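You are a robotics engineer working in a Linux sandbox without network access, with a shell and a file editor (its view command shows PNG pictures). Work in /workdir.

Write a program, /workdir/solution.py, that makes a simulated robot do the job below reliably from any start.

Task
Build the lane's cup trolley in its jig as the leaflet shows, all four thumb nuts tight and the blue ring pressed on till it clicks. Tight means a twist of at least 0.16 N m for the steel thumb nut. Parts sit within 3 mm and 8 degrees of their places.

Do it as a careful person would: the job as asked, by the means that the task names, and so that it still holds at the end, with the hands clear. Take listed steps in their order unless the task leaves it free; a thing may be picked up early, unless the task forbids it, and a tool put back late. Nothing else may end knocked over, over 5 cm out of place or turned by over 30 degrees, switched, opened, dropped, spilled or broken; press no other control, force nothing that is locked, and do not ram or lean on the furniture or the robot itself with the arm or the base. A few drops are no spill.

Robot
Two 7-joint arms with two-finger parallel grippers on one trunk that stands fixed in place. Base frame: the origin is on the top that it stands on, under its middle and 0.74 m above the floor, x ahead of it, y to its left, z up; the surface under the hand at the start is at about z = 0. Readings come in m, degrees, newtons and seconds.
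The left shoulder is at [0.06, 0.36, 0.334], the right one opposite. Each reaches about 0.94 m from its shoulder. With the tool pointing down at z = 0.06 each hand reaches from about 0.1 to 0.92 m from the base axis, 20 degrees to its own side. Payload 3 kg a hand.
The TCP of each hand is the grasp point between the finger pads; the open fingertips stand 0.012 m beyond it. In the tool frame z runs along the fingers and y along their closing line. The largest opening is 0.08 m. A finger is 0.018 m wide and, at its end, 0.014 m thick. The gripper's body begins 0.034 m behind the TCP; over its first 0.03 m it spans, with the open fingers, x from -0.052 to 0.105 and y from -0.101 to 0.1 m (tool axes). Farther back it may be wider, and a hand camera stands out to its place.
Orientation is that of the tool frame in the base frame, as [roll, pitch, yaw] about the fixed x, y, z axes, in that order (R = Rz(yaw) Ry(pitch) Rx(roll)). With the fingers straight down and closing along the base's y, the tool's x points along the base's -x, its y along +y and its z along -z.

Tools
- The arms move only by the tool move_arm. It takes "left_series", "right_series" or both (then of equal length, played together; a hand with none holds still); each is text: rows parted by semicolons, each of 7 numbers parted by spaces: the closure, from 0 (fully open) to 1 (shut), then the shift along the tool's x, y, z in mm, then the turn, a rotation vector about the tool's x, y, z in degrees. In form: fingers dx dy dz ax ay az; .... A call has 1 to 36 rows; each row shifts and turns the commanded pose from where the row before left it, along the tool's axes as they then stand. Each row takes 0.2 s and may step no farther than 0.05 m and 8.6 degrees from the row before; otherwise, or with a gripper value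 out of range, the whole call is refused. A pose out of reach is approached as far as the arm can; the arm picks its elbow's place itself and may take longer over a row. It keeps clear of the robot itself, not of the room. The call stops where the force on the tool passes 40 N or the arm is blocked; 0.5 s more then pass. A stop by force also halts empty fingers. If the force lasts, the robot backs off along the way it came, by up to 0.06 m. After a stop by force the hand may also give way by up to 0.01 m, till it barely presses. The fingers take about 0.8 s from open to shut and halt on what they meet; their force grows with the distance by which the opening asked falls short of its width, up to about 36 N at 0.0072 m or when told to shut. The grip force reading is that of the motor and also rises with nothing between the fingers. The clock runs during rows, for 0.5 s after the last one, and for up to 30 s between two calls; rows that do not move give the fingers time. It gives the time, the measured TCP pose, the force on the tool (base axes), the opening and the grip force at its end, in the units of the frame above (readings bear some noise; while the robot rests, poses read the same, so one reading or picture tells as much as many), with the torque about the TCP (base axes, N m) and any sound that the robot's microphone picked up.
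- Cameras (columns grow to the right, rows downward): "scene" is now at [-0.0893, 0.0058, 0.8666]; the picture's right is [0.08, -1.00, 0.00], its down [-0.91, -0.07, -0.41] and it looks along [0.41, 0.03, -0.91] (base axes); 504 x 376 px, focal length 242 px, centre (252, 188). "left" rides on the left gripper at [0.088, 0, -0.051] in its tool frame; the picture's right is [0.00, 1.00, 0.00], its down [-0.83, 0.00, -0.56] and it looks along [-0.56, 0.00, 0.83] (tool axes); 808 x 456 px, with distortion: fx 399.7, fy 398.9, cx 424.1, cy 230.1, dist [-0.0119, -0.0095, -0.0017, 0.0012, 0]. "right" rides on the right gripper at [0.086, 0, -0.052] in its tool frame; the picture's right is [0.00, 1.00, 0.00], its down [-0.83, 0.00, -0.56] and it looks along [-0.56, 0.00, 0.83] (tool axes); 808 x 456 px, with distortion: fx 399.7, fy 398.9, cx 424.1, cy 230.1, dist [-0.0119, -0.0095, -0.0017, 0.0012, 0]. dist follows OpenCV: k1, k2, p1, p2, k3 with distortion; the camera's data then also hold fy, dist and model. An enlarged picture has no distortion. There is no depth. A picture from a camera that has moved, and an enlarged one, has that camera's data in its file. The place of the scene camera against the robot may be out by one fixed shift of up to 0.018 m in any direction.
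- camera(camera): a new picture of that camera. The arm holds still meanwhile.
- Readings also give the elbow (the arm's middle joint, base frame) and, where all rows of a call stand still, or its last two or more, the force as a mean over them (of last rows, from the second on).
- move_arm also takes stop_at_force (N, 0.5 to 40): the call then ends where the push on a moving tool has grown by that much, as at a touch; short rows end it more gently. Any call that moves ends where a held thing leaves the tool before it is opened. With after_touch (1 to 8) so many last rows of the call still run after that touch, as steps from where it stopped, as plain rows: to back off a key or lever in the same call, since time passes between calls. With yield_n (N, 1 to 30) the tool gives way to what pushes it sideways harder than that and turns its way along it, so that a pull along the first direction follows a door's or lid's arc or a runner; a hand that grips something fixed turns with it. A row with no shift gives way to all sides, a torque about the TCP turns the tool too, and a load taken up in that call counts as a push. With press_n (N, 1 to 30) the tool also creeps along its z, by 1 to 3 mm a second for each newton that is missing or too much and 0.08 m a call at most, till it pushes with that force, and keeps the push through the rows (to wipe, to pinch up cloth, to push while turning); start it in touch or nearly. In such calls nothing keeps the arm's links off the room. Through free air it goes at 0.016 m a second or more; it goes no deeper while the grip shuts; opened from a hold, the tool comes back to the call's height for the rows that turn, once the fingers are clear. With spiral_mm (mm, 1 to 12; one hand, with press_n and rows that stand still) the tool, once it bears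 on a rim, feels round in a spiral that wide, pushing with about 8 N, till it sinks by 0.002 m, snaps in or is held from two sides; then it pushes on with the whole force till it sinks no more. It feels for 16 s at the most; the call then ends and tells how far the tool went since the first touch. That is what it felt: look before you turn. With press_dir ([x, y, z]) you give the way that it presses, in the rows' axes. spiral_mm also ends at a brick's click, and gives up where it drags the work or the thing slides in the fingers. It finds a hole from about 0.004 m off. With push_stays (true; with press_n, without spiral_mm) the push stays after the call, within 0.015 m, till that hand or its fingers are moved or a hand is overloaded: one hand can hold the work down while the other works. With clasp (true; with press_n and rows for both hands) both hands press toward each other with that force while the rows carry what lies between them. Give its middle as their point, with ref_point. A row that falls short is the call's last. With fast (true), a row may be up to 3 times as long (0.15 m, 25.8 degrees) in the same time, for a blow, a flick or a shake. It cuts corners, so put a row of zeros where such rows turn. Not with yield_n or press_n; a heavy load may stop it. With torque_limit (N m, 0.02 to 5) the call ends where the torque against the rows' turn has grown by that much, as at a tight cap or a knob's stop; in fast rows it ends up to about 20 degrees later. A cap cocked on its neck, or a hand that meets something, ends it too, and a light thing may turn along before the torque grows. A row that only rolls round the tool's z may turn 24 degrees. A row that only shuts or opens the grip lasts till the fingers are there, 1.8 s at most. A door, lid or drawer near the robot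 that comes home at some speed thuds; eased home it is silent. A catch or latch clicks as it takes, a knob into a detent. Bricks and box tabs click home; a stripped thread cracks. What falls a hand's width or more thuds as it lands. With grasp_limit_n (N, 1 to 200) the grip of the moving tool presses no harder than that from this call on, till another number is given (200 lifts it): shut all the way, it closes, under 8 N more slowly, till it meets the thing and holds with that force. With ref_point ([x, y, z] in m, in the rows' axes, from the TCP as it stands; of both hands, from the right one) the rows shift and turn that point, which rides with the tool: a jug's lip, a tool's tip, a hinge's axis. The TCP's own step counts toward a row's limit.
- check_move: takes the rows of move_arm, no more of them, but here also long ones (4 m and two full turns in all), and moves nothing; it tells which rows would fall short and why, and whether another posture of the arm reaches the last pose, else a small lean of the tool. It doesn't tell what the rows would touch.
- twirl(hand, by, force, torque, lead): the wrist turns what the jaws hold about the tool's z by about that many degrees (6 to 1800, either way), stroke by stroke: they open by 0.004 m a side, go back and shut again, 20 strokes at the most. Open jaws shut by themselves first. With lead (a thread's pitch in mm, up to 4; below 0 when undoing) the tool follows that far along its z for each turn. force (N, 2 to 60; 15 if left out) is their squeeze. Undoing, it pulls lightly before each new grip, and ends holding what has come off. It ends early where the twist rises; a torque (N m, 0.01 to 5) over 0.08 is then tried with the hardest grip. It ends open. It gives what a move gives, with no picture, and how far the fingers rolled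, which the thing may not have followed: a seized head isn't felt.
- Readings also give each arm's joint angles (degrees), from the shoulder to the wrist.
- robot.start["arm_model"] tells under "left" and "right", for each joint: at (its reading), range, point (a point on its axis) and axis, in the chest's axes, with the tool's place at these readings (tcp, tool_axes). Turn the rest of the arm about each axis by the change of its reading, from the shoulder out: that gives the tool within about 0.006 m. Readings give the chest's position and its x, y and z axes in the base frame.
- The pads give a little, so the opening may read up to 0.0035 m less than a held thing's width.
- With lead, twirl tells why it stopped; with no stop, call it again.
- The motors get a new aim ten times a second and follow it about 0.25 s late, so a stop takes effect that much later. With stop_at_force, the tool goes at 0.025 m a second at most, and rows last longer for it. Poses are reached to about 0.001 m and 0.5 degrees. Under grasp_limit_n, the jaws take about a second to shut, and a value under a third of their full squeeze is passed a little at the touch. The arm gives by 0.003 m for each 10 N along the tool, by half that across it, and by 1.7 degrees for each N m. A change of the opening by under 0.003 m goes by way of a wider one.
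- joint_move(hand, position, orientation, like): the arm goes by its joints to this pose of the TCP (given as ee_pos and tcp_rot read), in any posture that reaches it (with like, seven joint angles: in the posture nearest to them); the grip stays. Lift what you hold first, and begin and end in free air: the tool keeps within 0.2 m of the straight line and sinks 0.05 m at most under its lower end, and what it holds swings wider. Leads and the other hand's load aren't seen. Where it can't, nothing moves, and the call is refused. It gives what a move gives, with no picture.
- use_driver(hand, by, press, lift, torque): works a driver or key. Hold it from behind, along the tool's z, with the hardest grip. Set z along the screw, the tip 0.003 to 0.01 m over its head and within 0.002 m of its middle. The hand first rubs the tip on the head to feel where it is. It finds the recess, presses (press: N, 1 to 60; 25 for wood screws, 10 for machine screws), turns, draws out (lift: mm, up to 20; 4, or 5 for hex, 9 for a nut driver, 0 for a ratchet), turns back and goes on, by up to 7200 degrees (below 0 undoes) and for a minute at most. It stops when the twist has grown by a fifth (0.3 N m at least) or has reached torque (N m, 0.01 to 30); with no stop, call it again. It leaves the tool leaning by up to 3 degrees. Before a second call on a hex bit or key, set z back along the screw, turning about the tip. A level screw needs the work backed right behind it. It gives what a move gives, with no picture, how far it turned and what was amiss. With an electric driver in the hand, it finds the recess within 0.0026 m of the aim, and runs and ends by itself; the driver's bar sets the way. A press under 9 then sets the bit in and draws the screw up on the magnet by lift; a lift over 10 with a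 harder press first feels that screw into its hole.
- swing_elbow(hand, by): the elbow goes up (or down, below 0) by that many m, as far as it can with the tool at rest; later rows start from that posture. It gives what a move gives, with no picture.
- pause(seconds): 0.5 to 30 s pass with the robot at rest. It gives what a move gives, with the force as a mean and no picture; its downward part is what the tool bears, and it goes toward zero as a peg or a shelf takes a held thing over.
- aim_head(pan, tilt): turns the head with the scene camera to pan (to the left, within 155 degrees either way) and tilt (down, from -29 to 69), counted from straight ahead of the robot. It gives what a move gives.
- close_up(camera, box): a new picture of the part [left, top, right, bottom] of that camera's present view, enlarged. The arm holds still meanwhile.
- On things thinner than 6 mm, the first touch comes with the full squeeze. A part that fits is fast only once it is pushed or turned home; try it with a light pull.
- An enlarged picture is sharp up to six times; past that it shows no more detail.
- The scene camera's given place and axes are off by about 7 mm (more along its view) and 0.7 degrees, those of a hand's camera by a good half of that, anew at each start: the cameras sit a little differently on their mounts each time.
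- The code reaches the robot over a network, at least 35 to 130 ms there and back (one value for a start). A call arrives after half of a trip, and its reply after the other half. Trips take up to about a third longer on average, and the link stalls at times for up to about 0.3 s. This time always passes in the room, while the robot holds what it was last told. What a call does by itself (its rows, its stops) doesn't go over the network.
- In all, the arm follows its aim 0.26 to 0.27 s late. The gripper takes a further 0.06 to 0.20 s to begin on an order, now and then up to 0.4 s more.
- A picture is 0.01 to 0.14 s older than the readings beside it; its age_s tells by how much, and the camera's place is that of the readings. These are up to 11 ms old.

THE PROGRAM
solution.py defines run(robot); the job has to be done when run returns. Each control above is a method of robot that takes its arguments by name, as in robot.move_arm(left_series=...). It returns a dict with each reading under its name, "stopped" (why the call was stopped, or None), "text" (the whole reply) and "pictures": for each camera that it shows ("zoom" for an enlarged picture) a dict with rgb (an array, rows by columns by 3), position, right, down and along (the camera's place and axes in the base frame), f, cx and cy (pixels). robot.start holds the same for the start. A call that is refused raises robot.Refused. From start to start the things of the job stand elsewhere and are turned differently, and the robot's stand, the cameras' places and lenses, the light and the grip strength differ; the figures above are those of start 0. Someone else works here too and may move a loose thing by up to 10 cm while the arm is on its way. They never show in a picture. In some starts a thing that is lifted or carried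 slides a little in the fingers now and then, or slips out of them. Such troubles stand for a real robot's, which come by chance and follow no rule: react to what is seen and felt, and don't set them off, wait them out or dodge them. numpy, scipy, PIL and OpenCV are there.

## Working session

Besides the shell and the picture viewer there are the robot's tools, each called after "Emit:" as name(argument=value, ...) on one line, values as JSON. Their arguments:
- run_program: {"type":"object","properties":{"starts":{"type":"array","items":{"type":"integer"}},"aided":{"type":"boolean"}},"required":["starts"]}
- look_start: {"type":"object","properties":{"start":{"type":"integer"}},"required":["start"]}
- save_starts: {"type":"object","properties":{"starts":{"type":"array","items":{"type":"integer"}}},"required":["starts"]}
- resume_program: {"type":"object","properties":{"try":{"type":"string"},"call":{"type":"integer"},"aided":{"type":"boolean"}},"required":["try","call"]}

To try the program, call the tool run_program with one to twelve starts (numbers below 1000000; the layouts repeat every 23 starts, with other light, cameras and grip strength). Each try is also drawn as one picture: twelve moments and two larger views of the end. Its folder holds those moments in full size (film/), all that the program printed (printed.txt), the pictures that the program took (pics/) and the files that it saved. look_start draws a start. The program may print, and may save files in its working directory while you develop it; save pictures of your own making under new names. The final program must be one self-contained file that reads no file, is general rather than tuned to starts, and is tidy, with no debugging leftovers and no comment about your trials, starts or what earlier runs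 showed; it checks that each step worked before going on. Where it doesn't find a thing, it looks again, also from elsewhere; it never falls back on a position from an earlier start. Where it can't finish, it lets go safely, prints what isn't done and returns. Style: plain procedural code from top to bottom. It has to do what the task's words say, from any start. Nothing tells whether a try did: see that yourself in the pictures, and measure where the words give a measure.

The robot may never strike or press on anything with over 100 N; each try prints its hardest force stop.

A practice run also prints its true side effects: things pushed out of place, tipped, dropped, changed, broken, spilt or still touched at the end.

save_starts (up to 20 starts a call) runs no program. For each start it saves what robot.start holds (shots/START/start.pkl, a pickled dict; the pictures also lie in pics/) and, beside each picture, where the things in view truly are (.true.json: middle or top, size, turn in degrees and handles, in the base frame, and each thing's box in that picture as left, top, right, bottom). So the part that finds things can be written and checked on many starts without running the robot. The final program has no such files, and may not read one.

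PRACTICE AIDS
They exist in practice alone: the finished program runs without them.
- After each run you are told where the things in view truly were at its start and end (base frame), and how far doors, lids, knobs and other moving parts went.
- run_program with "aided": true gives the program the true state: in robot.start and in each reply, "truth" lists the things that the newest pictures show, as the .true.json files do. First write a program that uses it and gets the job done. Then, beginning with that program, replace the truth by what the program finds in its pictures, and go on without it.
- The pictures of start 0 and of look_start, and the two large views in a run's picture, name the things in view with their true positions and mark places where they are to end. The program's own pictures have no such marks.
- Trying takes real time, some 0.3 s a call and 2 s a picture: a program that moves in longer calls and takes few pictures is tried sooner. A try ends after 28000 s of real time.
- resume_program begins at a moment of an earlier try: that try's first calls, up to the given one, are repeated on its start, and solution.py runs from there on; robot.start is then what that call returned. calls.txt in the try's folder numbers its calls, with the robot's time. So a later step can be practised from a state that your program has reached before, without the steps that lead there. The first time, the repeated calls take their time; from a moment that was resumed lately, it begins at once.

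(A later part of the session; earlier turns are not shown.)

```bash
cd /workdir; cat src/20_kin.py src/30_move.py
```

```text
# ---------------------------------------------------------------- geometry

def turn(axis, angle):
    """Rotation matrices about the x (0), y (1) or z (2) axis."""
    angle = np.radians(angle)
    i, j = (axis + 1) % 3, (axis + 2) % 3
    matrix = np.zeros(np.shape(angle) + (3, 3))
    matrix[..., axis, axis] = 1
    matrix[..., i, i] = matrix[..., j, j] = np.cos(angle)
    matrix[..., j, i] = np.sin(angle)
    matrix[..., i, j] = -np.sin(angle)
    return matrix


def pointing_down(yaw):
    return turn(2, yaw) @ np.diag([-1.0, 1.0, -1.0])


def yaw_of(axes):
    return np.degrees(np.arctan2(-axes[1, 0], -axes[0, 0]))


def wrap(angle, period=360.0):
    return (angle + period / 2) % period - period / 2


def norm(vectors):
    return np.linalg.norm(vectors, axis=-1)


def unit(vectors):
    return vectors / np.maximum(norm(vectors), 1e-12)[..., None]


def at_height(point, z):
    return np.array([point[0], point[1], z])


def from_frame(frame, points):
    """Points given in a frame (x, y, yaw) on the bench, in base axes."""
    return np.asarray(points, float) @ turn(2, frame[2]).T + [frame[0], frame[1], 0]


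def to_frame(frame, points):
    return (np.asarray(points, float) - [frame[0], frame[1], 0]) @ turn(2, frame[2])


# ---------------------------------------------------------------- postures

def links(job, hand, joints):
    """Origins and axes of the shoulder, upper arm, wrist, flange and tool."""
    side = SIDE[hand]
    column = turn(2, side * joints[..., 0])
    upper = column @ turn(1, joints[..., 1]) @ turn(2, side * joints[..., 2])
    fore = upper @ turn(1, joints[..., 3])
    rolled = fore @ turn(2, side * joints[..., 4])
    bent = rolled @ turn(1, joints[..., 5])
    tool = bent @ turn(2, side * joints[..., 6])
    shoulder = job["shoulder"][hand] + 0 * upper[..., 0]
    wrist = shoulder + upper @ [KNEE, 0, UPPER_ARM] + fore @ [-KNEE, 0, FOREARM]
    flange = wrist - WRIST * bent[..., 0]
    tcp = flange + FLANGE * tool[..., 2]
    return np.stack([shoulder, shoulder, wrist, flange, tcp], -2), np.stack([column, upper, rolled, bent, tool], -3)


def ball_centres(job, hand, joints):
    origins, axes = links(job, hand, joints)
    link = BALLS[:, 0].astype(int)
    offsets = BALLS[:, 1:4] * [1, SIDE[hand], 1]
    return origins[..., link, :] + np.einsum("...kij,kj->...ki", axes[..., link, :, :], offsets)


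def postures(job, hand, position, axes):
    """Joint angles for tool poses, by wrist branch, shoulder lean and last joint; nan where there are none."""
    side = SIDE[hand]
    last = np.arange(job["limits"][6, 0] + 8, job["limits"][6, 1] - 6, 6.0)
    bent = axes[..., None, :, :] @ turn(2, -side * last)
    reach = np.asarray(position)[..., None, :] - FLANGE * bent[..., 2] + WRIST * bent[..., 0] - job["shoulder"][hand]
    a, b = np.hypot(UPPER_ARM, KNEE), np.hypot(FOREARM, KNEE)
    found = []
    with np.errstate(invalid="ignore"):
        elbow = np.degrees(np.arccos((norm(reach) ** 2 - a * a - b * b) / (2 * a * b))
                           + np.arctan2(KNEE, UPPER_ARM) + np.arctan2(KNEE, FOREARM))
        in_fore = np.array([KNEE, 0, UPPER_ARM]) @ turn(1, elbow) + [-KNEE, 0, FOREARM]
        in_bent = np.einsum("...i,...ij->...j", reach, bent)
        for branch in (1, -1):
            bend = np.degrees(branch * np.arccos(in_fore[..., 2] / np.hypot(in_bent[..., 0], in_bent[..., 2]))
                              - np.arctan2(in_bent[..., 0], in_bent[..., 2]))
            rolled = bent @ turn(1, -bend)
            in_rolled = np.einsum("...i,...ij->...j", reach, rolled) * np.sign(in_fore[..., :1])
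            roll = -np.degrees(np.arctan2(in_rolled[..., 1], in_rolled[..., 0]))
            upper = rolled @ turn(2, -roll) @ turn(1, -elbow)
            for lean in (1, -1):
                found.append(np.stack([
                    side * np.degrees(np.arctan2(lean * upper[..., 1, 2], lean * upper[..., 0, 2])),
                    lean * np.degrees(np.arccos(np.clip(upper[..., 2, 2], -1, 1))),
                    side * np.degrees(np.arctan2(lean * upper[..., 2, 1], -lean * upper[..., 2, 0])),
                    elbow, side * roll, wrap(bend - 80) + 80, last + 0 * elbow], -1))
    return np.stack(found, 1).reshape(len(axes), 2, 2, len(last), 7)


def slack(job, joints):
    """How far each joint is from the end of its range."""
    return np.nan_to_num(np.minimum(joints - job["limits"][:, 0], job["limits"][:, 1] - joints), nan=-1)


def swivel(job, hand, joints):
    """How far the elbow leans out of the upright plane through shoulder and wrist."""
    origins, axes = links(job, hand, joints)
    line = unit(origins[..., 2, :] - origins[..., 0, :])
    across = unit(np.cross(line, [0, 0, 1]))
    elbow = axes[..., 1, :, :] @ [KNEE, 0, UPPER_ARM]
    return np.abs(np.degrees(np.arctan2((elbow * across).sum(-1), (elbow * np.cross(across, line)).sum(-1))))


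def room_gap(job, hand, joints):
    """Least distance of the arm from the leaflet, the wall and the bench."""
    centres = ball_centres(job, hand, joints)[..., 6:, :]
    along, back, up = np.moveaxis(to_frame(job["leaflet"], centres), -1, 0)
    lean = np.radians(LEAFLET_LEAN)
    outside = np.stack([up * np.sin(lean) - back * np.cos(lean), up - LEAFLET_HEIGHT, np.abs(along) - LEAFLET_LENGTH / 2])
    leaflet = np.maximum(outside.max(0), 0.8 * np.sqrt((np.maximum(outside, 0) ** 2).sum(0)))
    bench = np.where(BALLS[6:, 0] < 3, up - 0.08, 1)
    return (np.minimum(np.minimum(leaflet, WALL_BEHIND - back), bench) - BALLS[6:, 4]).min(-1)


def robot_gap(job, hand, joints):
    """Least distance of the arm from its own shoulder, the mast and the parked other arm."""
    centres = ball_centres(job, hand, joints)
    other = ball_centres(job, OTHER[hand], PARK)
    fixed = np.vstack([MAST, np.c_[other, BALLS[:, 4]]])
    moving = centres[..., 6:, :]
    squared = (moving ** 2).sum(-1)[..., None] - 2 * moving @ fixed[:, :3].T + (fixed[:, :3] ** 2).sum(-1)
    outer = np.sqrt(np.maximum(squared, 0)) - BALLS[6:, 4, None] - fixed[:, 3]
    own = norm(centres[..., 15:, None, :] - centres[..., None, :8, :]) - BALLS[15:, 4, None] - BALLS[:8, 4]
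    folded = norm(centres[..., 20:, None, :] - centres[..., None, 11:15, :]) - BALLS[20:, 4, None] - BALLS[11:15, 4]
    return np.minimum(np.minimum(outer.min((-1, -2)), own.min((-1, -2))), folded.min((-1, -2)) + 0.02)


def posture_cost(job, hand, joints):
    """Low for an upright elbow with room to spare; infinite for a posture that can't be had."""
    cost = np.full(joints.shape[:-1], np.inf)
    spare = slack(job, joints)
    valid = (spare.min(-1) > 2.5) & (np.abs(joints[..., 4]) < 100)
    valid[valid] = swivel(job, hand, joints[valid]) < 70
    joints, spare = joints[valid], spare[valid]
    room, robot = room_gap(job, hand, joints), robot_gap(job, hand, joints)
    cost[valid] = np.where(
        (room > 0.006) & (robot > 0.001),
        swivel(job, hand, joints) * 0.6 + (np.maximum(0, 14 - spare) ** 2).sum(-1) * 0.15
        + np.maximum(0, 0.04 - room) * 1500 + np.maximum(0, 0.04 - robot) * 1500
        + np.maximum(0, 40 - joints[:, 3]) + np.maximum(0, np.abs(joints[:, 4]) - 45) * 0.2
        + np.maximum(0, np.abs(joints[:, 2]) - 90) * 0.2,
        np.inf)
    return cost


def drawn_back(position, axes, height=HOVER):
    """Where the TCP comes to a height when it leaves midway between straight up and straight back."""
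    way = [0, 0, 1] - axes[..., 2]
    return position + way * np.maximum(0, height - position[..., 2:]) / way[..., 2:]


def ranked_postures(job, hand, targets, axes, penalty):
    """The best posture for each tool pose from which the tool can go straight down to it.

    Gives (cost, hand, index of the pose, joint angles before going down), best first.
    """
    allowed = np.flatnonzero(np.isfinite(penalty))
    targets, axes = targets[allowed], axes[allowed]
    if not len(allowed):
        return []
    starts = drawn_back(targets, axes)
    high = postures(job, hand, starts, axes)
    cost = posture_cost(job, hand, high)
    for stage in ((starts + targets) / 2, targets):
        low = postures(job, hand, stage, axes)
        crossed = np.abs(low[:, :, ::-1] - high).sum(-1) < np.abs(low - high).sum(-1)
        low = np.where(crossed[..., None], low[:, :, ::-1], low)
        low[~np.isfinite(cost)] = np.nan
        cost = np.maximum(cost, posture_cost(job, hand, low))
    cost = cost + 0.04 * np.nan_to_num(np.abs(high - joint_angles(job, hand)).sum(-1))
    cost, high = cost.reshape(len(allowed), -1), high.reshape(len(allowed), -1, 7)
    options = [(cost[i, k] + penalty[allowed[i]], hand, allowed[i], high[i, k]) for i, k in enumerate(cost.argmin(1))]
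    return sorted((option for option in options if np.isfinite(option[0])), key=lambda option: option[0])


def clearances(job, hand, joints):
    """The arm's distances from the room and from the robot, and the hand's height over the bench."""
    lowest = (ball_centres(job, hand, joints)[:, 17:, 2] - BALLS[17:, 4]).min(1)
    return np.array([room_gap(job, hand, joints).min(), robot_gap(job, hand, joints).min(), lowest.min()])


def way_is_clear(job, hand, start, end, least):
    """Whether the straight way in joint space keeps the least clearances and near the tool's straight line."""
    way = np.linspace(start, end, 30)
    tcp = links(job, hand, way)[0][:, 4]
    line = unit(tcp[-1] - tcp[0])
    stray = norm(np.cross(tcp - tcp[0], line)) if line.any() else norm(tcp - tcp[0])
    return (tcp[:, 2].min() > min(tcp[0, 2], tcp[-1, 2]) - 0.035 and stray.max() < 0.17
            and (clearances(job, hand, way) > least).all())


def route(job, hand, start, end):
    """Postures to pass through on the way to `end`, or None."""
    least = np.minimum([0.025, 0.012, 0.1], clearances(job, hand, np.array([start, end])) - 0.004)
    if way_is_clear(job, hand, start, end, least):
        return [end]
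    rng = np.random.default_rng(0)
    for attempt in range(600):
        spread = 8 + attempt / 12
        shares = np.sort(rng.uniform(0.1, 0.9, 1 + attempt // 200))
        stops = [start + share * (end - start) + rng.normal(0, spread, 7) for share in shares]
        legs = [start] + stops + [end]
        if all(slack(job, stop).min() > 8 for stop in stops) and all(
                way_is_clear(job, hand, a, b, least) for a, b in zip(legs, legs[1:])):
            return legs[1:]
    return None


def joint_angles(job, hand):
    return np.array(job["now"][hand + "_joint angles"], float)


# ---------------------------------------------------------------- moving

def tool_pose(job, hand):
    now = job["now"]
    return np.array(now[hand + "_ee_pos"]), Rotation.from_euler("xyz", now[hand + "_tcp_rot"], degrees=True).as_matrix()


def note(job, hand, reply):
    """Keeps the readings and the pose from which the hand's next rows will count, and watches a held part."""
    job["now"] = reply
    if reply["stopped"] or "commanded pose is now the measured one" in reply["text"]:
        job["aim"][hand] = tool_pose(job, hand)
    held = job["held"]
    if held and reply[held["hand"] + "_grip_width"] < held["width"] - 0.006:
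        raise Dropped(held["hand"])
    return reply


def series(job, hand, position, axes, step):
    """Rows that take the commanded pose straight to another."""
    start, present = job["aim"][hand]
    rotation = Rotation.from_matrix(present.T @ axes).as_rotvec(degrees=True)
    count = int(max(1, np.ceil(norm(position - start) / step), np.ceil(norm(rotation) / 7)))
    rows = []
    for _ in range(count):
        shift = present.T @ (position - start) / count * 1000
        rows.append(" ".join(f"{value:.3f}" for value in (job["closure"][hand], *shift, *rotation / count)))
        present = present @ Rotation.from_rotvec(rotation / count, degrees=True).as_matrix()
    return ";".join(rows)


def slide(robot, job, hand, position, axes=None, step=0.02, **options):
    """A short straight move of the tool."""
    axes = job["aim"][hand][1] if axes is None else axes
    rows = series(job, hand, position, axes, step)
    job["aim"][hand] = position, axes
    return note(job, hand, robot.move_arm(**{hand + "_series": rows}, **options))


def line_up(robot, job, hand, position, axes):
    """A straight move, after which the aim is corrected by what the arm missed."""
    slide(robot, job, hand, position, axes)
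    for _ in range(2):
        reached, turned = tool_pose(job, hand)
        if norm((position - reached)[:2]) < 0.0005 and abs(wrap(yaw_of(axes) - yaw_of(turned))) < 0.3:
            break
        aim, aim_axes = job["aim"][hand]
        slide(robot, job, hand, aim + at_height(position - reached, 0), turn(2, yaw_of(axes) - yaw_of(turned)) @ aim_axes)


def stay(robot, job, hand, count=1, **options):
    rows = ";".join([f"{job['closure'][hand]:.3f} 0 0 0 0 0 0"] * count)
    return note(job, hand, robot.move_arm(**{hand + "_series": rows}, **options))


def set_fingers(robot, job, hand, width, **options):
    job["closure"][hand] = float(np.clip(1 - width / OPENING, 0, 1))
    return stay(robot, job, hand, **options)[hand + "_grip_width"]


def back_out(robot, job, hand):
    """Draws the tool back to the height at which it travels; tells whether it got there."""
    position, axes = job["aim"][hand]
    return position[2] > HOVER - 0.002 or not slide(robot, job, hand, drawn_back(position, axes))["stopped"]


def swing(robot, job, hand, joints, splits=2):
    """One leg by the joints, taken in halves if the robot won't take it whole; tells whether it got there."""
    origins, axes = links(job, hand, joints)
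    orientation = Rotation.from_matrix(axes[4]).as_euler("xyz", degrees=True)
    try:
        reply = robot.joint_move(hand=hand, position=origins[4].tolist(), orientation=orientation.tolist(),
                                 like=joints.tolist())
    except robot.Refused:
        return (splits > 0 and swing(robot, job, hand, (joint_angles(job, hand) + joints) / 2, splits - 1)
                and swing(robot, job, hand, joints, splits - 1))
    job["aim"][hand] = origins[4], axes[4]
    return not note(job, hand, reply)["stopped"]


def travel(robot, job, hand, joints):
    """Takes the arm through free air to a posture; tells whether it got there."""
    stops = route(job, hand, joint_angles(job, hand), joints)
    return stops is not None and all(swing(robot, job, hand, stop) for stop in stops)


def park(robot, job, hand):
    """Folds the arm up out of the other's way and out of the scene camera's view."""
    if norm(tool_pose(job, hand)[0] - links(job, hand, PARK)[0][4]) < 0.03:
        return
    back_out(robot, job, hand)
    for _ in range(3):
        if travel(robot, job, hand, PARK):
            return
        slide(robot, job, hand, job["aim"][hand][0] + [0, 0, 0.05])
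    raise RuntimeError(f"the {hand} arm can't be folded away")


def reach(robot, job, hands, targets, axes, penalty, limit=np.inf):
    """Brings one of some hands, each with its handicap, over the handiest tool pose; gives the hand and the pose's index."""
    targets, failed = np.broadcast_to(targets, (len(axes), 3)), []
    options = [(cost + hands[hand], hand, index, joints)
               for hand in hands for cost, _, index, joints in ranked_postures(job, hand, targets, axes, penalty)]
    for cost, hand, index, joints in sorted(options, key=lambda option: option[0]):
        if cost > limit or len(failed) > 10:
            break
        if any(hand == tried and np.trace(axes[index].T @ near) > 2.85 for tried, near in failed):
            continue
        park(robot, job, OTHER[hand])
        back_out(robot, job, hand)
        if travel(robot, job, hand, joints):
            rows = series(job, hand, targets[index], axes[index], 0.02)
            if targets[index, 2] > HOVER or "every row is in reach" in robot.check_move(**{hand + "_series": rows})["text"]:
                return hand, index
        failed.append((hand, axes[index]))
    return None, None


# ---------------------------------------------------------------- room for the fingers

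def grid(xs, ys):
    return np.stack(np.meshgrid(xs, ys, [0.0], indexing="ij"), -1).reshape(-1, 3)


def posts_of(kind, foot, axes):
    """A part as upright posts: x, y, top, radius."""
    part = PARTS[kind]
    if kind == "deck":
        sheet = grid(np.linspace(-0.067, 0.067, 12), np.linspace(-0.032, 0.032, 6)) + [0, 0, DECK_THICKNESS]
        return np.c_[foot + np.vstack([[0, 0, part["height"]], sheet]) @ axes.T, [part["radius"]] + [0.009] * len(sheet)]
    middles = foot + (grid(np.linspace(-0.018, 0.018, 4) if kind == "clamp" else [0], [0]) + middle_of(kind)) @ axes.T
    radius = part["radius"] if axes[2, 2] > 0.9 else np.hypot(part["radius"], part["height"] / 2)
    top = placed(kind, foot, axes)[:, 2].max()
    return np.array([(x, y, top, radius) for x, y, _ in middles])


def built_parts(job):
    """The kind, foot and axes of each part that is in the jig."""
    return [(kind, from_frame(job["jig"], (*place, DECK_TOP if kind == "nut" else seat)), turn(2, job["jig"][2]))
            for kind, place, _, seat in job["built"]]


def obstacles(job):
    """Posts for the jig, what is built in it and the loose things."""
    plate = grid(np.linspace(-0.093, 0.093, 16), np.linspace(-0.0525, 0.0525, 9)) + [0, 0, 0.014]
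    studs = [(*stud, STUD_TOP) for stud in STUDS]
    posts = [np.c_[from_frame(job["jig"], plate), [0.009] * len(plate)], np.c_[from_frame(job["jig"], studs), [0.004] * 4]]
    posts += [posts_of(*part) for part in built_parts(job)]
    posts += [posts_of(thing["kind"], thing["foot"], thing["axes"]) for thing in job["things"]]
    return np.vstack(posts)


def hand_gap(posts, targets, axes, width):
    """Least distance of the gripper from the posts on its way down to each tool pose."""
    targets = np.broadcast_to(targets, (len(axes), 3))
    posts = np.vstack([posts * [1, 1, share, 1] for share in (1, 0.5)])
    x, y, z = np.einsum("npi,nij->jnp", posts[:, :3] - targets[:, None], axes)
    half, gaps = np.reshape(width, (-1, 1)) / 2, []
    for x_from, x_to, y_from, y_to, front in [(-0.0095, 0.0095, half, half + 0.015, FINGERTIP),
                                              (-0.011, 0.011, half, half + 0.027, -0.01),
                                              (-0.034, 0.034, 0, 0.102, -0.034),
                                              (-0.053, 0, 0, 0.06, -0.047),
                                              (0, 0.075, 0, 0.05, -0.034),
                                              (0, 0.106, 0, 0.05, -0.045)]:
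        beside = np.hypot(np.maximum(0, np.maximum(x_from - x, x - x_to)),
                          np.maximum(0, np.maximum(y_from - np.abs(y), np.abs(y) - y_to))) - posts[:, 3]
        gaps.append(np.maximum(beside, 2 * (z - front - posts[:, 3] * np.abs(axes[:, 2, :1]))).min(1))
    return np.min(gaps, 0)


def lowest_tcp(axes):
    """How high over a flat surface the TCP must stay with the hand leaning like this."""
    corners = np.array([[0.009, 0, FINGERTIP], [-0.009, 0, FINGERTIP], [-0.053, 0, -0.047], [0.106, 0, -0.045]])
    return 0.0015 - (axes[..., 2, :] @ corners.T).min(-1)


def crowding(posts, targets, axes, width):
    """A cost for each tool pose that grows as the gripper comes near other things."""
    gap = hand_gap(posts, targets, axes, width)
    return np.where(gap > -0.004, 1e5 * np.maximum(0, 0.012 - gap) ** 2 + 3e4 * np.maximum(0, 0.002 - gap), np.inf)
```

```bash
cd /workdir; cat src/40_see.py
```

```text
# ---------------------------------------------------------------- pictures

def balanced(rgb):
    """A picture with its colours scaled so that the bench has a set colour."""
    rgb = rgb.astype(np.float32) / 255
    coarse = cv2.blur(rgb, (5, 5))[::4, ::4].copy()
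    hue, saturation, value = np.moveaxis(cv2.cvtColor(coarse, cv2.COLOR_RGB2HSV), -1, 0)
    bench = coarse[(np.abs(hue - 170) < 35) & (saturation > 0.15) & (value > 0.15)]
    if len(bench) < 200:
        return rgb
    tint = np.median(bench / bench.sum(1, keepdims=True), 0)
    return (rgb * BENCH / tint / np.percentile(bench.sum(1), 70)).astype(np.float32)


def view_of(picture, rgb):
    """A balanced picture with its camera, and its pixels sorted by colour."""
    u, _, v = np.linalg.svd(np.array([picture["right"], picture["down"], picture["along"]]).T)
    smooth = cv2.GaussianBlur(rgb, (0, 0), 0.9)
    hue, saturation, value = np.moveaxis(cv2.cvtColor(smooth, cv2.COLOR_RGB2HSV), -1, 0)
    hue = wrap(hue - 150) + 150
    colours = {kind: (hue > low) & (hue < high) & (saturation > least) & (value > 0.08)
               for kind, (low, high, least) in COLOURS.items()}
    coloured = np.any(list(colours.values()), 0)
    teal = (np.minimum(smooth[..., 1], smooth[..., 2]) - smooth[..., 0]) / np.maximum(value, 0.05)
    bench = (np.clip((teal - 0.09) / 0.1, 0, 1) * ~coloured).astype(np.float32)
    return dict(rgb=smooth, value=value.copy(), colours=colours, bench=bench, grey=(1 - bench) * ~coloured,
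                place=np.array(picture["position"], float), axes=u @ v, f=picture["f"],
                centre=np.array([picture["cx"], picture["cy"]]), clear_rows=len(rgb))


def remounted(view, fix):
    """The view with its camera shifted and turned in its own axes."""
    return dict(view, place=view["place"] + view["axes"] @ fix[:3],
                axes=view["axes"] @ Rotation.from_rotvec(fix[3:]).as_matrix())


def stitched(tiles):
    """One view from enlarged pictures that a camera took without moving."""
    f = tiles[0]["f"]
    corners = np.array([[-tile["cx"] * f / tile["f"], -tile["cy"] * f / tile["f"]] for tile in tiles])
    size = (corners.max(0) - corners.min(0)).astype(int) + tiles[0]["rgb"].shape[1::-1]
    canvas = np.zeros((size[1], size[0], 3), np.float32)
    for tile, corner in zip(tiles, corners - corners.min(0)):
        shift = np.c_[np.eye(2) * f / tile["f"], corner]
        cv2.warpAffine(balanced(tile["rgb"]), shift, tuple(size.tolist()), canvas, borderMode=cv2.BORDER_TRANSPARENT)
    return view_of(dict(tiles[0], cx=-corners[:, 0].min(), cy=-corners[:, 1].min()), canvas)


def project(view, points):
    seen = (points - view["place"]) @ view["axes"]
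    return view["centre"] + view["f"] * seen[..., :2] / np.maximum(seen[..., 2:], 1e-3)


def on_level(view, pixels, z):
    """Where the rays through pixels meet a level plane."""
    slopes = (np.asarray(pixels, float) - view["centre"]) / view["f"]
    rays = slopes @ view["axes"][:, :2].T + view["axes"][:, 2]
    return view["place"] + rays * (z - view["place"][2]) / np.minimum(rays[..., 2:], -1e-6)


def in_picture(view, pixels, margin=1):
    return ((pixels >= margin) & (pixels <= np.array(view["value"].shape[::-1]) - 1 - margin)).all(-1)


def sample(image, pixels):
    """The image's values at an array of pixels, two levels deep; 0 outside."""
    return cv2.remap(image, pixels.astype(np.float32), None, cv2.INTER_LINEAR)


def cover_of(view, points, grow=0):
    """The pixels that the hull of some points covers, and so many more round them."""
    mask = np.zeros(view["value"].shape, np.uint8)
    cv2.fillConvexPoly(mask, cv2.convexHull(project(view, points).astype(np.int32)), 1)
    return cv2.dilate(mask, np.ones((2 * grow + 1,) * 2)) > 0


def from_above(view, middle, half, cell, z):
    """A level grid about a point, and the view's bench, grey and value layers over it."""
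    steps = np.arange(-round(half / cell), round(half / cell) + 1) * cell
    points = grid(steps, steps).reshape(len(steps), len(steps), 3) + at_height(middle, z)
    pixels = project(view, points)
    return (points, *(sample(view[layer], pixels) for layer in ("bench", "grey", "value")))


def mean_over(layer, cell, radius, inside):
    """The layer's mean over a shape, given as a test on x and y, centred on each cell."""
    steps = np.arange(-round(radius / cell), round(radius / cell) + 1) * cell
    kernel = inside(*np.meshgrid(steps, steps, indexing="ij")).astype(np.float32)
    return cv2.filter2D(layer.astype(np.float32), -1, kernel / kernel.sum(), borderType=cv2.BORDER_CONSTANT)


def ring_mean(layer, cell, inner, outer, heading=0, spread=181):
    return mean_over(layer, cell, outer, lambda x, y: (np.hypot(x, y) >= inner) & (np.hypot(x, y) <= outer)
                     & (np.abs(wrap(np.degrees(np.arctan2(y, x)) - heading)) < spread))


def beyond_box(x, y, yaw, half):
    """How far points lie outside a turned rectangle."""
    cos, sin = np.cos(np.radians(yaw)), np.sin(np.radians(yaw))
    return np.maximum(np.abs(x * cos + y * sin) - half[0], np.abs(y * cos - x * sin) - half[1])


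def peaks(score, least, size):
    found = np.argwhere((score > least) & (score == ndimage.maximum_filter(score, size)))
    return sorted(map(tuple, found), key=lambda cell: -score[cell])


def circle(radius, z, count=24):
    angles = np.linspace(0, 2 * np.pi, count, endpoint=False)
    return np.c_[radius * np.cos(angles), radius * np.sin(angles), np.full(count, z)]


# ---------------------------------------------------------------- the jig and the leaflet

def find_jig(view, middle, half, cell, yaws):
    """The best match for a dark frame with bench around it and the chassis in it: score and frame."""
    points, bench, grey, value = from_above(view, middle, half, cell, PLATE_TOP)
    dark = grey * np.clip((0.55 - value) / 0.15, 0, 1)
    best = (-np.inf, None)
    for yaw in yaws:
        score = (mean_over(dark, cell, 0.14, lambda x, y: np.abs(beyond_box(x, y, yaw, PLATE) + 0.007) < 0.006)
                 + mean_over(bench, cell, 0.14, lambda x, y: np.abs(beyond_box(x, y, yaw, PLATE) - 0.007) < 0.006)
                 - mean_over(bench, cell, 0.14, lambda x, y: beyond_box(x, y, yaw, CHASSIS) < 0))
        at = np.unravel_index(score.argmax(), score.shape)
        best = max(best, (score[at], (*points[at][:2], yaw)), key=lambda match: match[0])
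    return best


def find_leaflet(view, jig):
    """The frame at the middle of the leaflet's foot, which runs along one side of the jig; or None."""
    along, out = np.arange(-0.4, 0.4, 0.002), np.arange(0.07, 0.4, 0.002)
    best = (0.5, None)
    for yaw in jig[2] + np.arange(-8, 9, 2.0)[:, None] + [0, 180]:
        for frame in ((jig[0], jig[1], heading) for heading in yaw):
            pixels = project(view, from_frame(frame, grid(along, out)).reshape(len(along), len(out), 3))
            bench, paper = sample(view["bench"], pixels), sample(view["grey"] * (view["value"] > 0.4), pixels)
            step = np.minimum(np.roll(bench, 3, 1), np.roll(paper, -2, 1))[:, 3:-3]
            step = ndimage.uniform_filter(step, (round(LEAFLET_LENGTH / 0.002), 3), mode="constant")
            i, j = np.unravel_index(step.argmax(), step.shape)
            if step[i, j] > best[0]:
                best = step[i, j], (*from_frame(frame, [along[i], out[j + 3], 0])[:2], wrap(frame[2]))
    return best[1]


def on_leaflet(job, view, point):
    """Whether the camera sees the leaflet where it would see this point."""
    camera, point = to_frame(job["leaflet"], [view["place"], point])
    normal = turn(0, -LEAFLET_LEAN) @ [0, 1, 0]
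    share = -(camera @ normal) / ((point - camera) @ normal)
    hit = camera + share * (point - camera)
    return share > 0 and abs(hit[0]) < LEAFLET_LENGTH / 2 + 0.005 and 0 < hit[2] < LEAFLET_HEIGHT + 0.01


def box_edges(half, z, count=30):
    """Points on a level rectangle, with their outward normals."""
    shares = np.linspace(-0.92, 0.92, count)
    points = np.vstack([grid(shares, [1]), grid(shares, [-1]), grid([1], shares), grid([-1], shares)])
    return points * [*half, 0] + [0, 0, z], np.repeat([[0, 1, 0], [0, -1, 0], [1, 0, 0], [-1, 0, 0]], count, 0)


def find_edges(view, points, normals, signs, reach):
    """The sharpest edge across each point: its pixel, the direction across it, and whether it is plain to see.

    A sign says that the outside is the brighter (1), the darker (-1) or either (0).
    """
    pixels = project(view, points)
    across = unit(project(view, points + 1e-4 * np.cross(normals, [0, 0, 1])) - pixels)[:, ::-1] * [-1, 1]
    across *= np.sign(((project(view, points + 1e-4 * normals) - pixels) * across).sum(1))[:, None]
    steps = np.arange(-reach - 0.5, reach + 0.6, 0.5)
    strips = pixels[:, None] + steps[:, None] * across[:, None]
    slope = np.gradient(sample(view["rgb"], strips), axis=1)
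    slope = np.where(signs[:, None] == 0, norm(slope) / np.sqrt(3), slope[..., 1] * signs[:, None])
    rows, top = np.arange(len(points)), slope[:, 1:-1].argmax(1) + 1
    before, peak, after = (slope[rows, top + k] for k in (-1, 0, 1))
    offsets = steps[top] + 0.5 * np.clip(0.5 * (before - after) / np.minimum(before - 2 * peak + after, -1e-9), -1, 1)
    return pixels + offsets[:, None] * across, across, (peak > 0.006) & in_picture(view, strips, 3).all(1)


def fit_edges(views, guess, place, prior, reaches):
    """Fits a model's numbers to the edges in some views; gives them and the share of the edges that agree.

    place(numbers, view) gives the view as it is to be read, and the model's points, normals, signs and visibility.
    """
    def misses(numbers):
        models = (place(numbers, view) for view in views)
        return np.concatenate([((project(view, points) - pixels) * across).sum(1)[plain]
                               for (view, points, *_), (pixels, across, plain) in zip(models, edges)])

    numbers = np.array(guess, float)
    for reach in reaches:
        edges, expected = [], 0
        for view in views:
            view, points, normals, signs, visible = place(numbers, view)
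            pixels, across, plain = find_edges(view, points, normals, signs, reach)
            edges.append((pixels, across, plain & visible))
            expected += (visible & in_picture(view, project(view, points), 6)).sum()
        numbers = least_squares(lambda x: np.r_[misses(x), (x - guess) * prior], numbers, x_scale=1e-3,
                                loss="cauchy", f_scale=max(0.4, reach / 6), max_nfev=20).x
    return numbers, (np.abs(misses(numbers)) < 0.8).sum() / max(expected, 40)


def place_jig(numbers, view):
    """The plate's and the chassis's edges for a camera fix, the plate's frame and the chassis's."""
    view = remounted(view, numbers[:6])
    plate, chassis = ((x, y, np.degrees(yaw)) for x, y, yaw in (numbers[6:9], numbers[6:9] + numbers[9:12]))
    (rim, normals), top = box_edges(PLATE, PLATE_TOP), box_edges(CHASSIS, CHASSIS_TOP)[0]
    points = np.vstack([from_frame(plate, rim), from_frame(chassis, top)])
    normals, signs = np.tile(normals @ turn(2, plate[2]).T, (2, 1)), np.repeat([1, -1], len(rim))
    return view, points, normals, signs, (signs < 0) | (((view["place"] - points) * normals).sum(1) < 0)


def socket_first(views, jig):
    """The jig's frame, turned round if the tag's socket shows at the other side of the chassis."""
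    frames, matches = [jig, (jig[0], jig[1], wrap(jig[2] + 180))], []
    for frame in frames:
        rim = from_frame(frame, circle(SOCKET, STEPS[1][2], 48) + [*STEPS[1][1], 0])
        found = [(view, *find_edges(view, rim, unit(rim - rim.mean(0)), np.zeros(48), 4)) for view in views]
        matches.append(sum((plain & (norm(pixels - project(view, rim)) < 1.2)).sum() for view, pixels, _, plain in found))
    log('socket', matches)  # dev
    return frames[int(matches[1] > 1.5 * matches[0])]


def fit_jig(views, jig):
    """A hand camera's fix and the chassis's frame from views of the jig, or None."""
    matches = [find_jig(view, jig, 0.18, 0.002, jig[2] + np.arange(-4, 5, 2.0)) for view in views]
    views = [(view, frame) for view, (score, frame) in zip(views, matches) if score > 1.1]
    if len(views) < 3:
        return None
    shifts = np.vstack([np.c_[-view["axes"][:2], np.eye(2)] for view, _ in views] + [0.05 * np.eye(3, 5)])
    start = np.linalg.lstsq(shifts, np.r_[np.ravel([frame[:2] for _, frame in views]), 0, 0, 0], rcond=None)[0]
    guess = np.r_[start[:3], 0, 0, 0, start[3:], np.radians(np.mean([frame[2] for _, frame in views])), 0, 0, 0]
    prior = np.r_[[30] * 3, [60] * 3, [1] * 3, [300, 300, 30]]
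    numbers, share = fit_edges([view for view, _ in views], guess, place_jig, prior, (9, 6, 4, 2, 2))
    x, y, yaw = numbers[6:9] + numbers[9:12]
    log('jig fit', numbers * 1000, np.degrees(yaw), share, len(views))  # dev
    if share < 0.35:
        return None
    return numbers[:6], socket_first([remounted(view, numbers[:6]) for view, _ in views], (x, y, np.degrees(yaw)))
```

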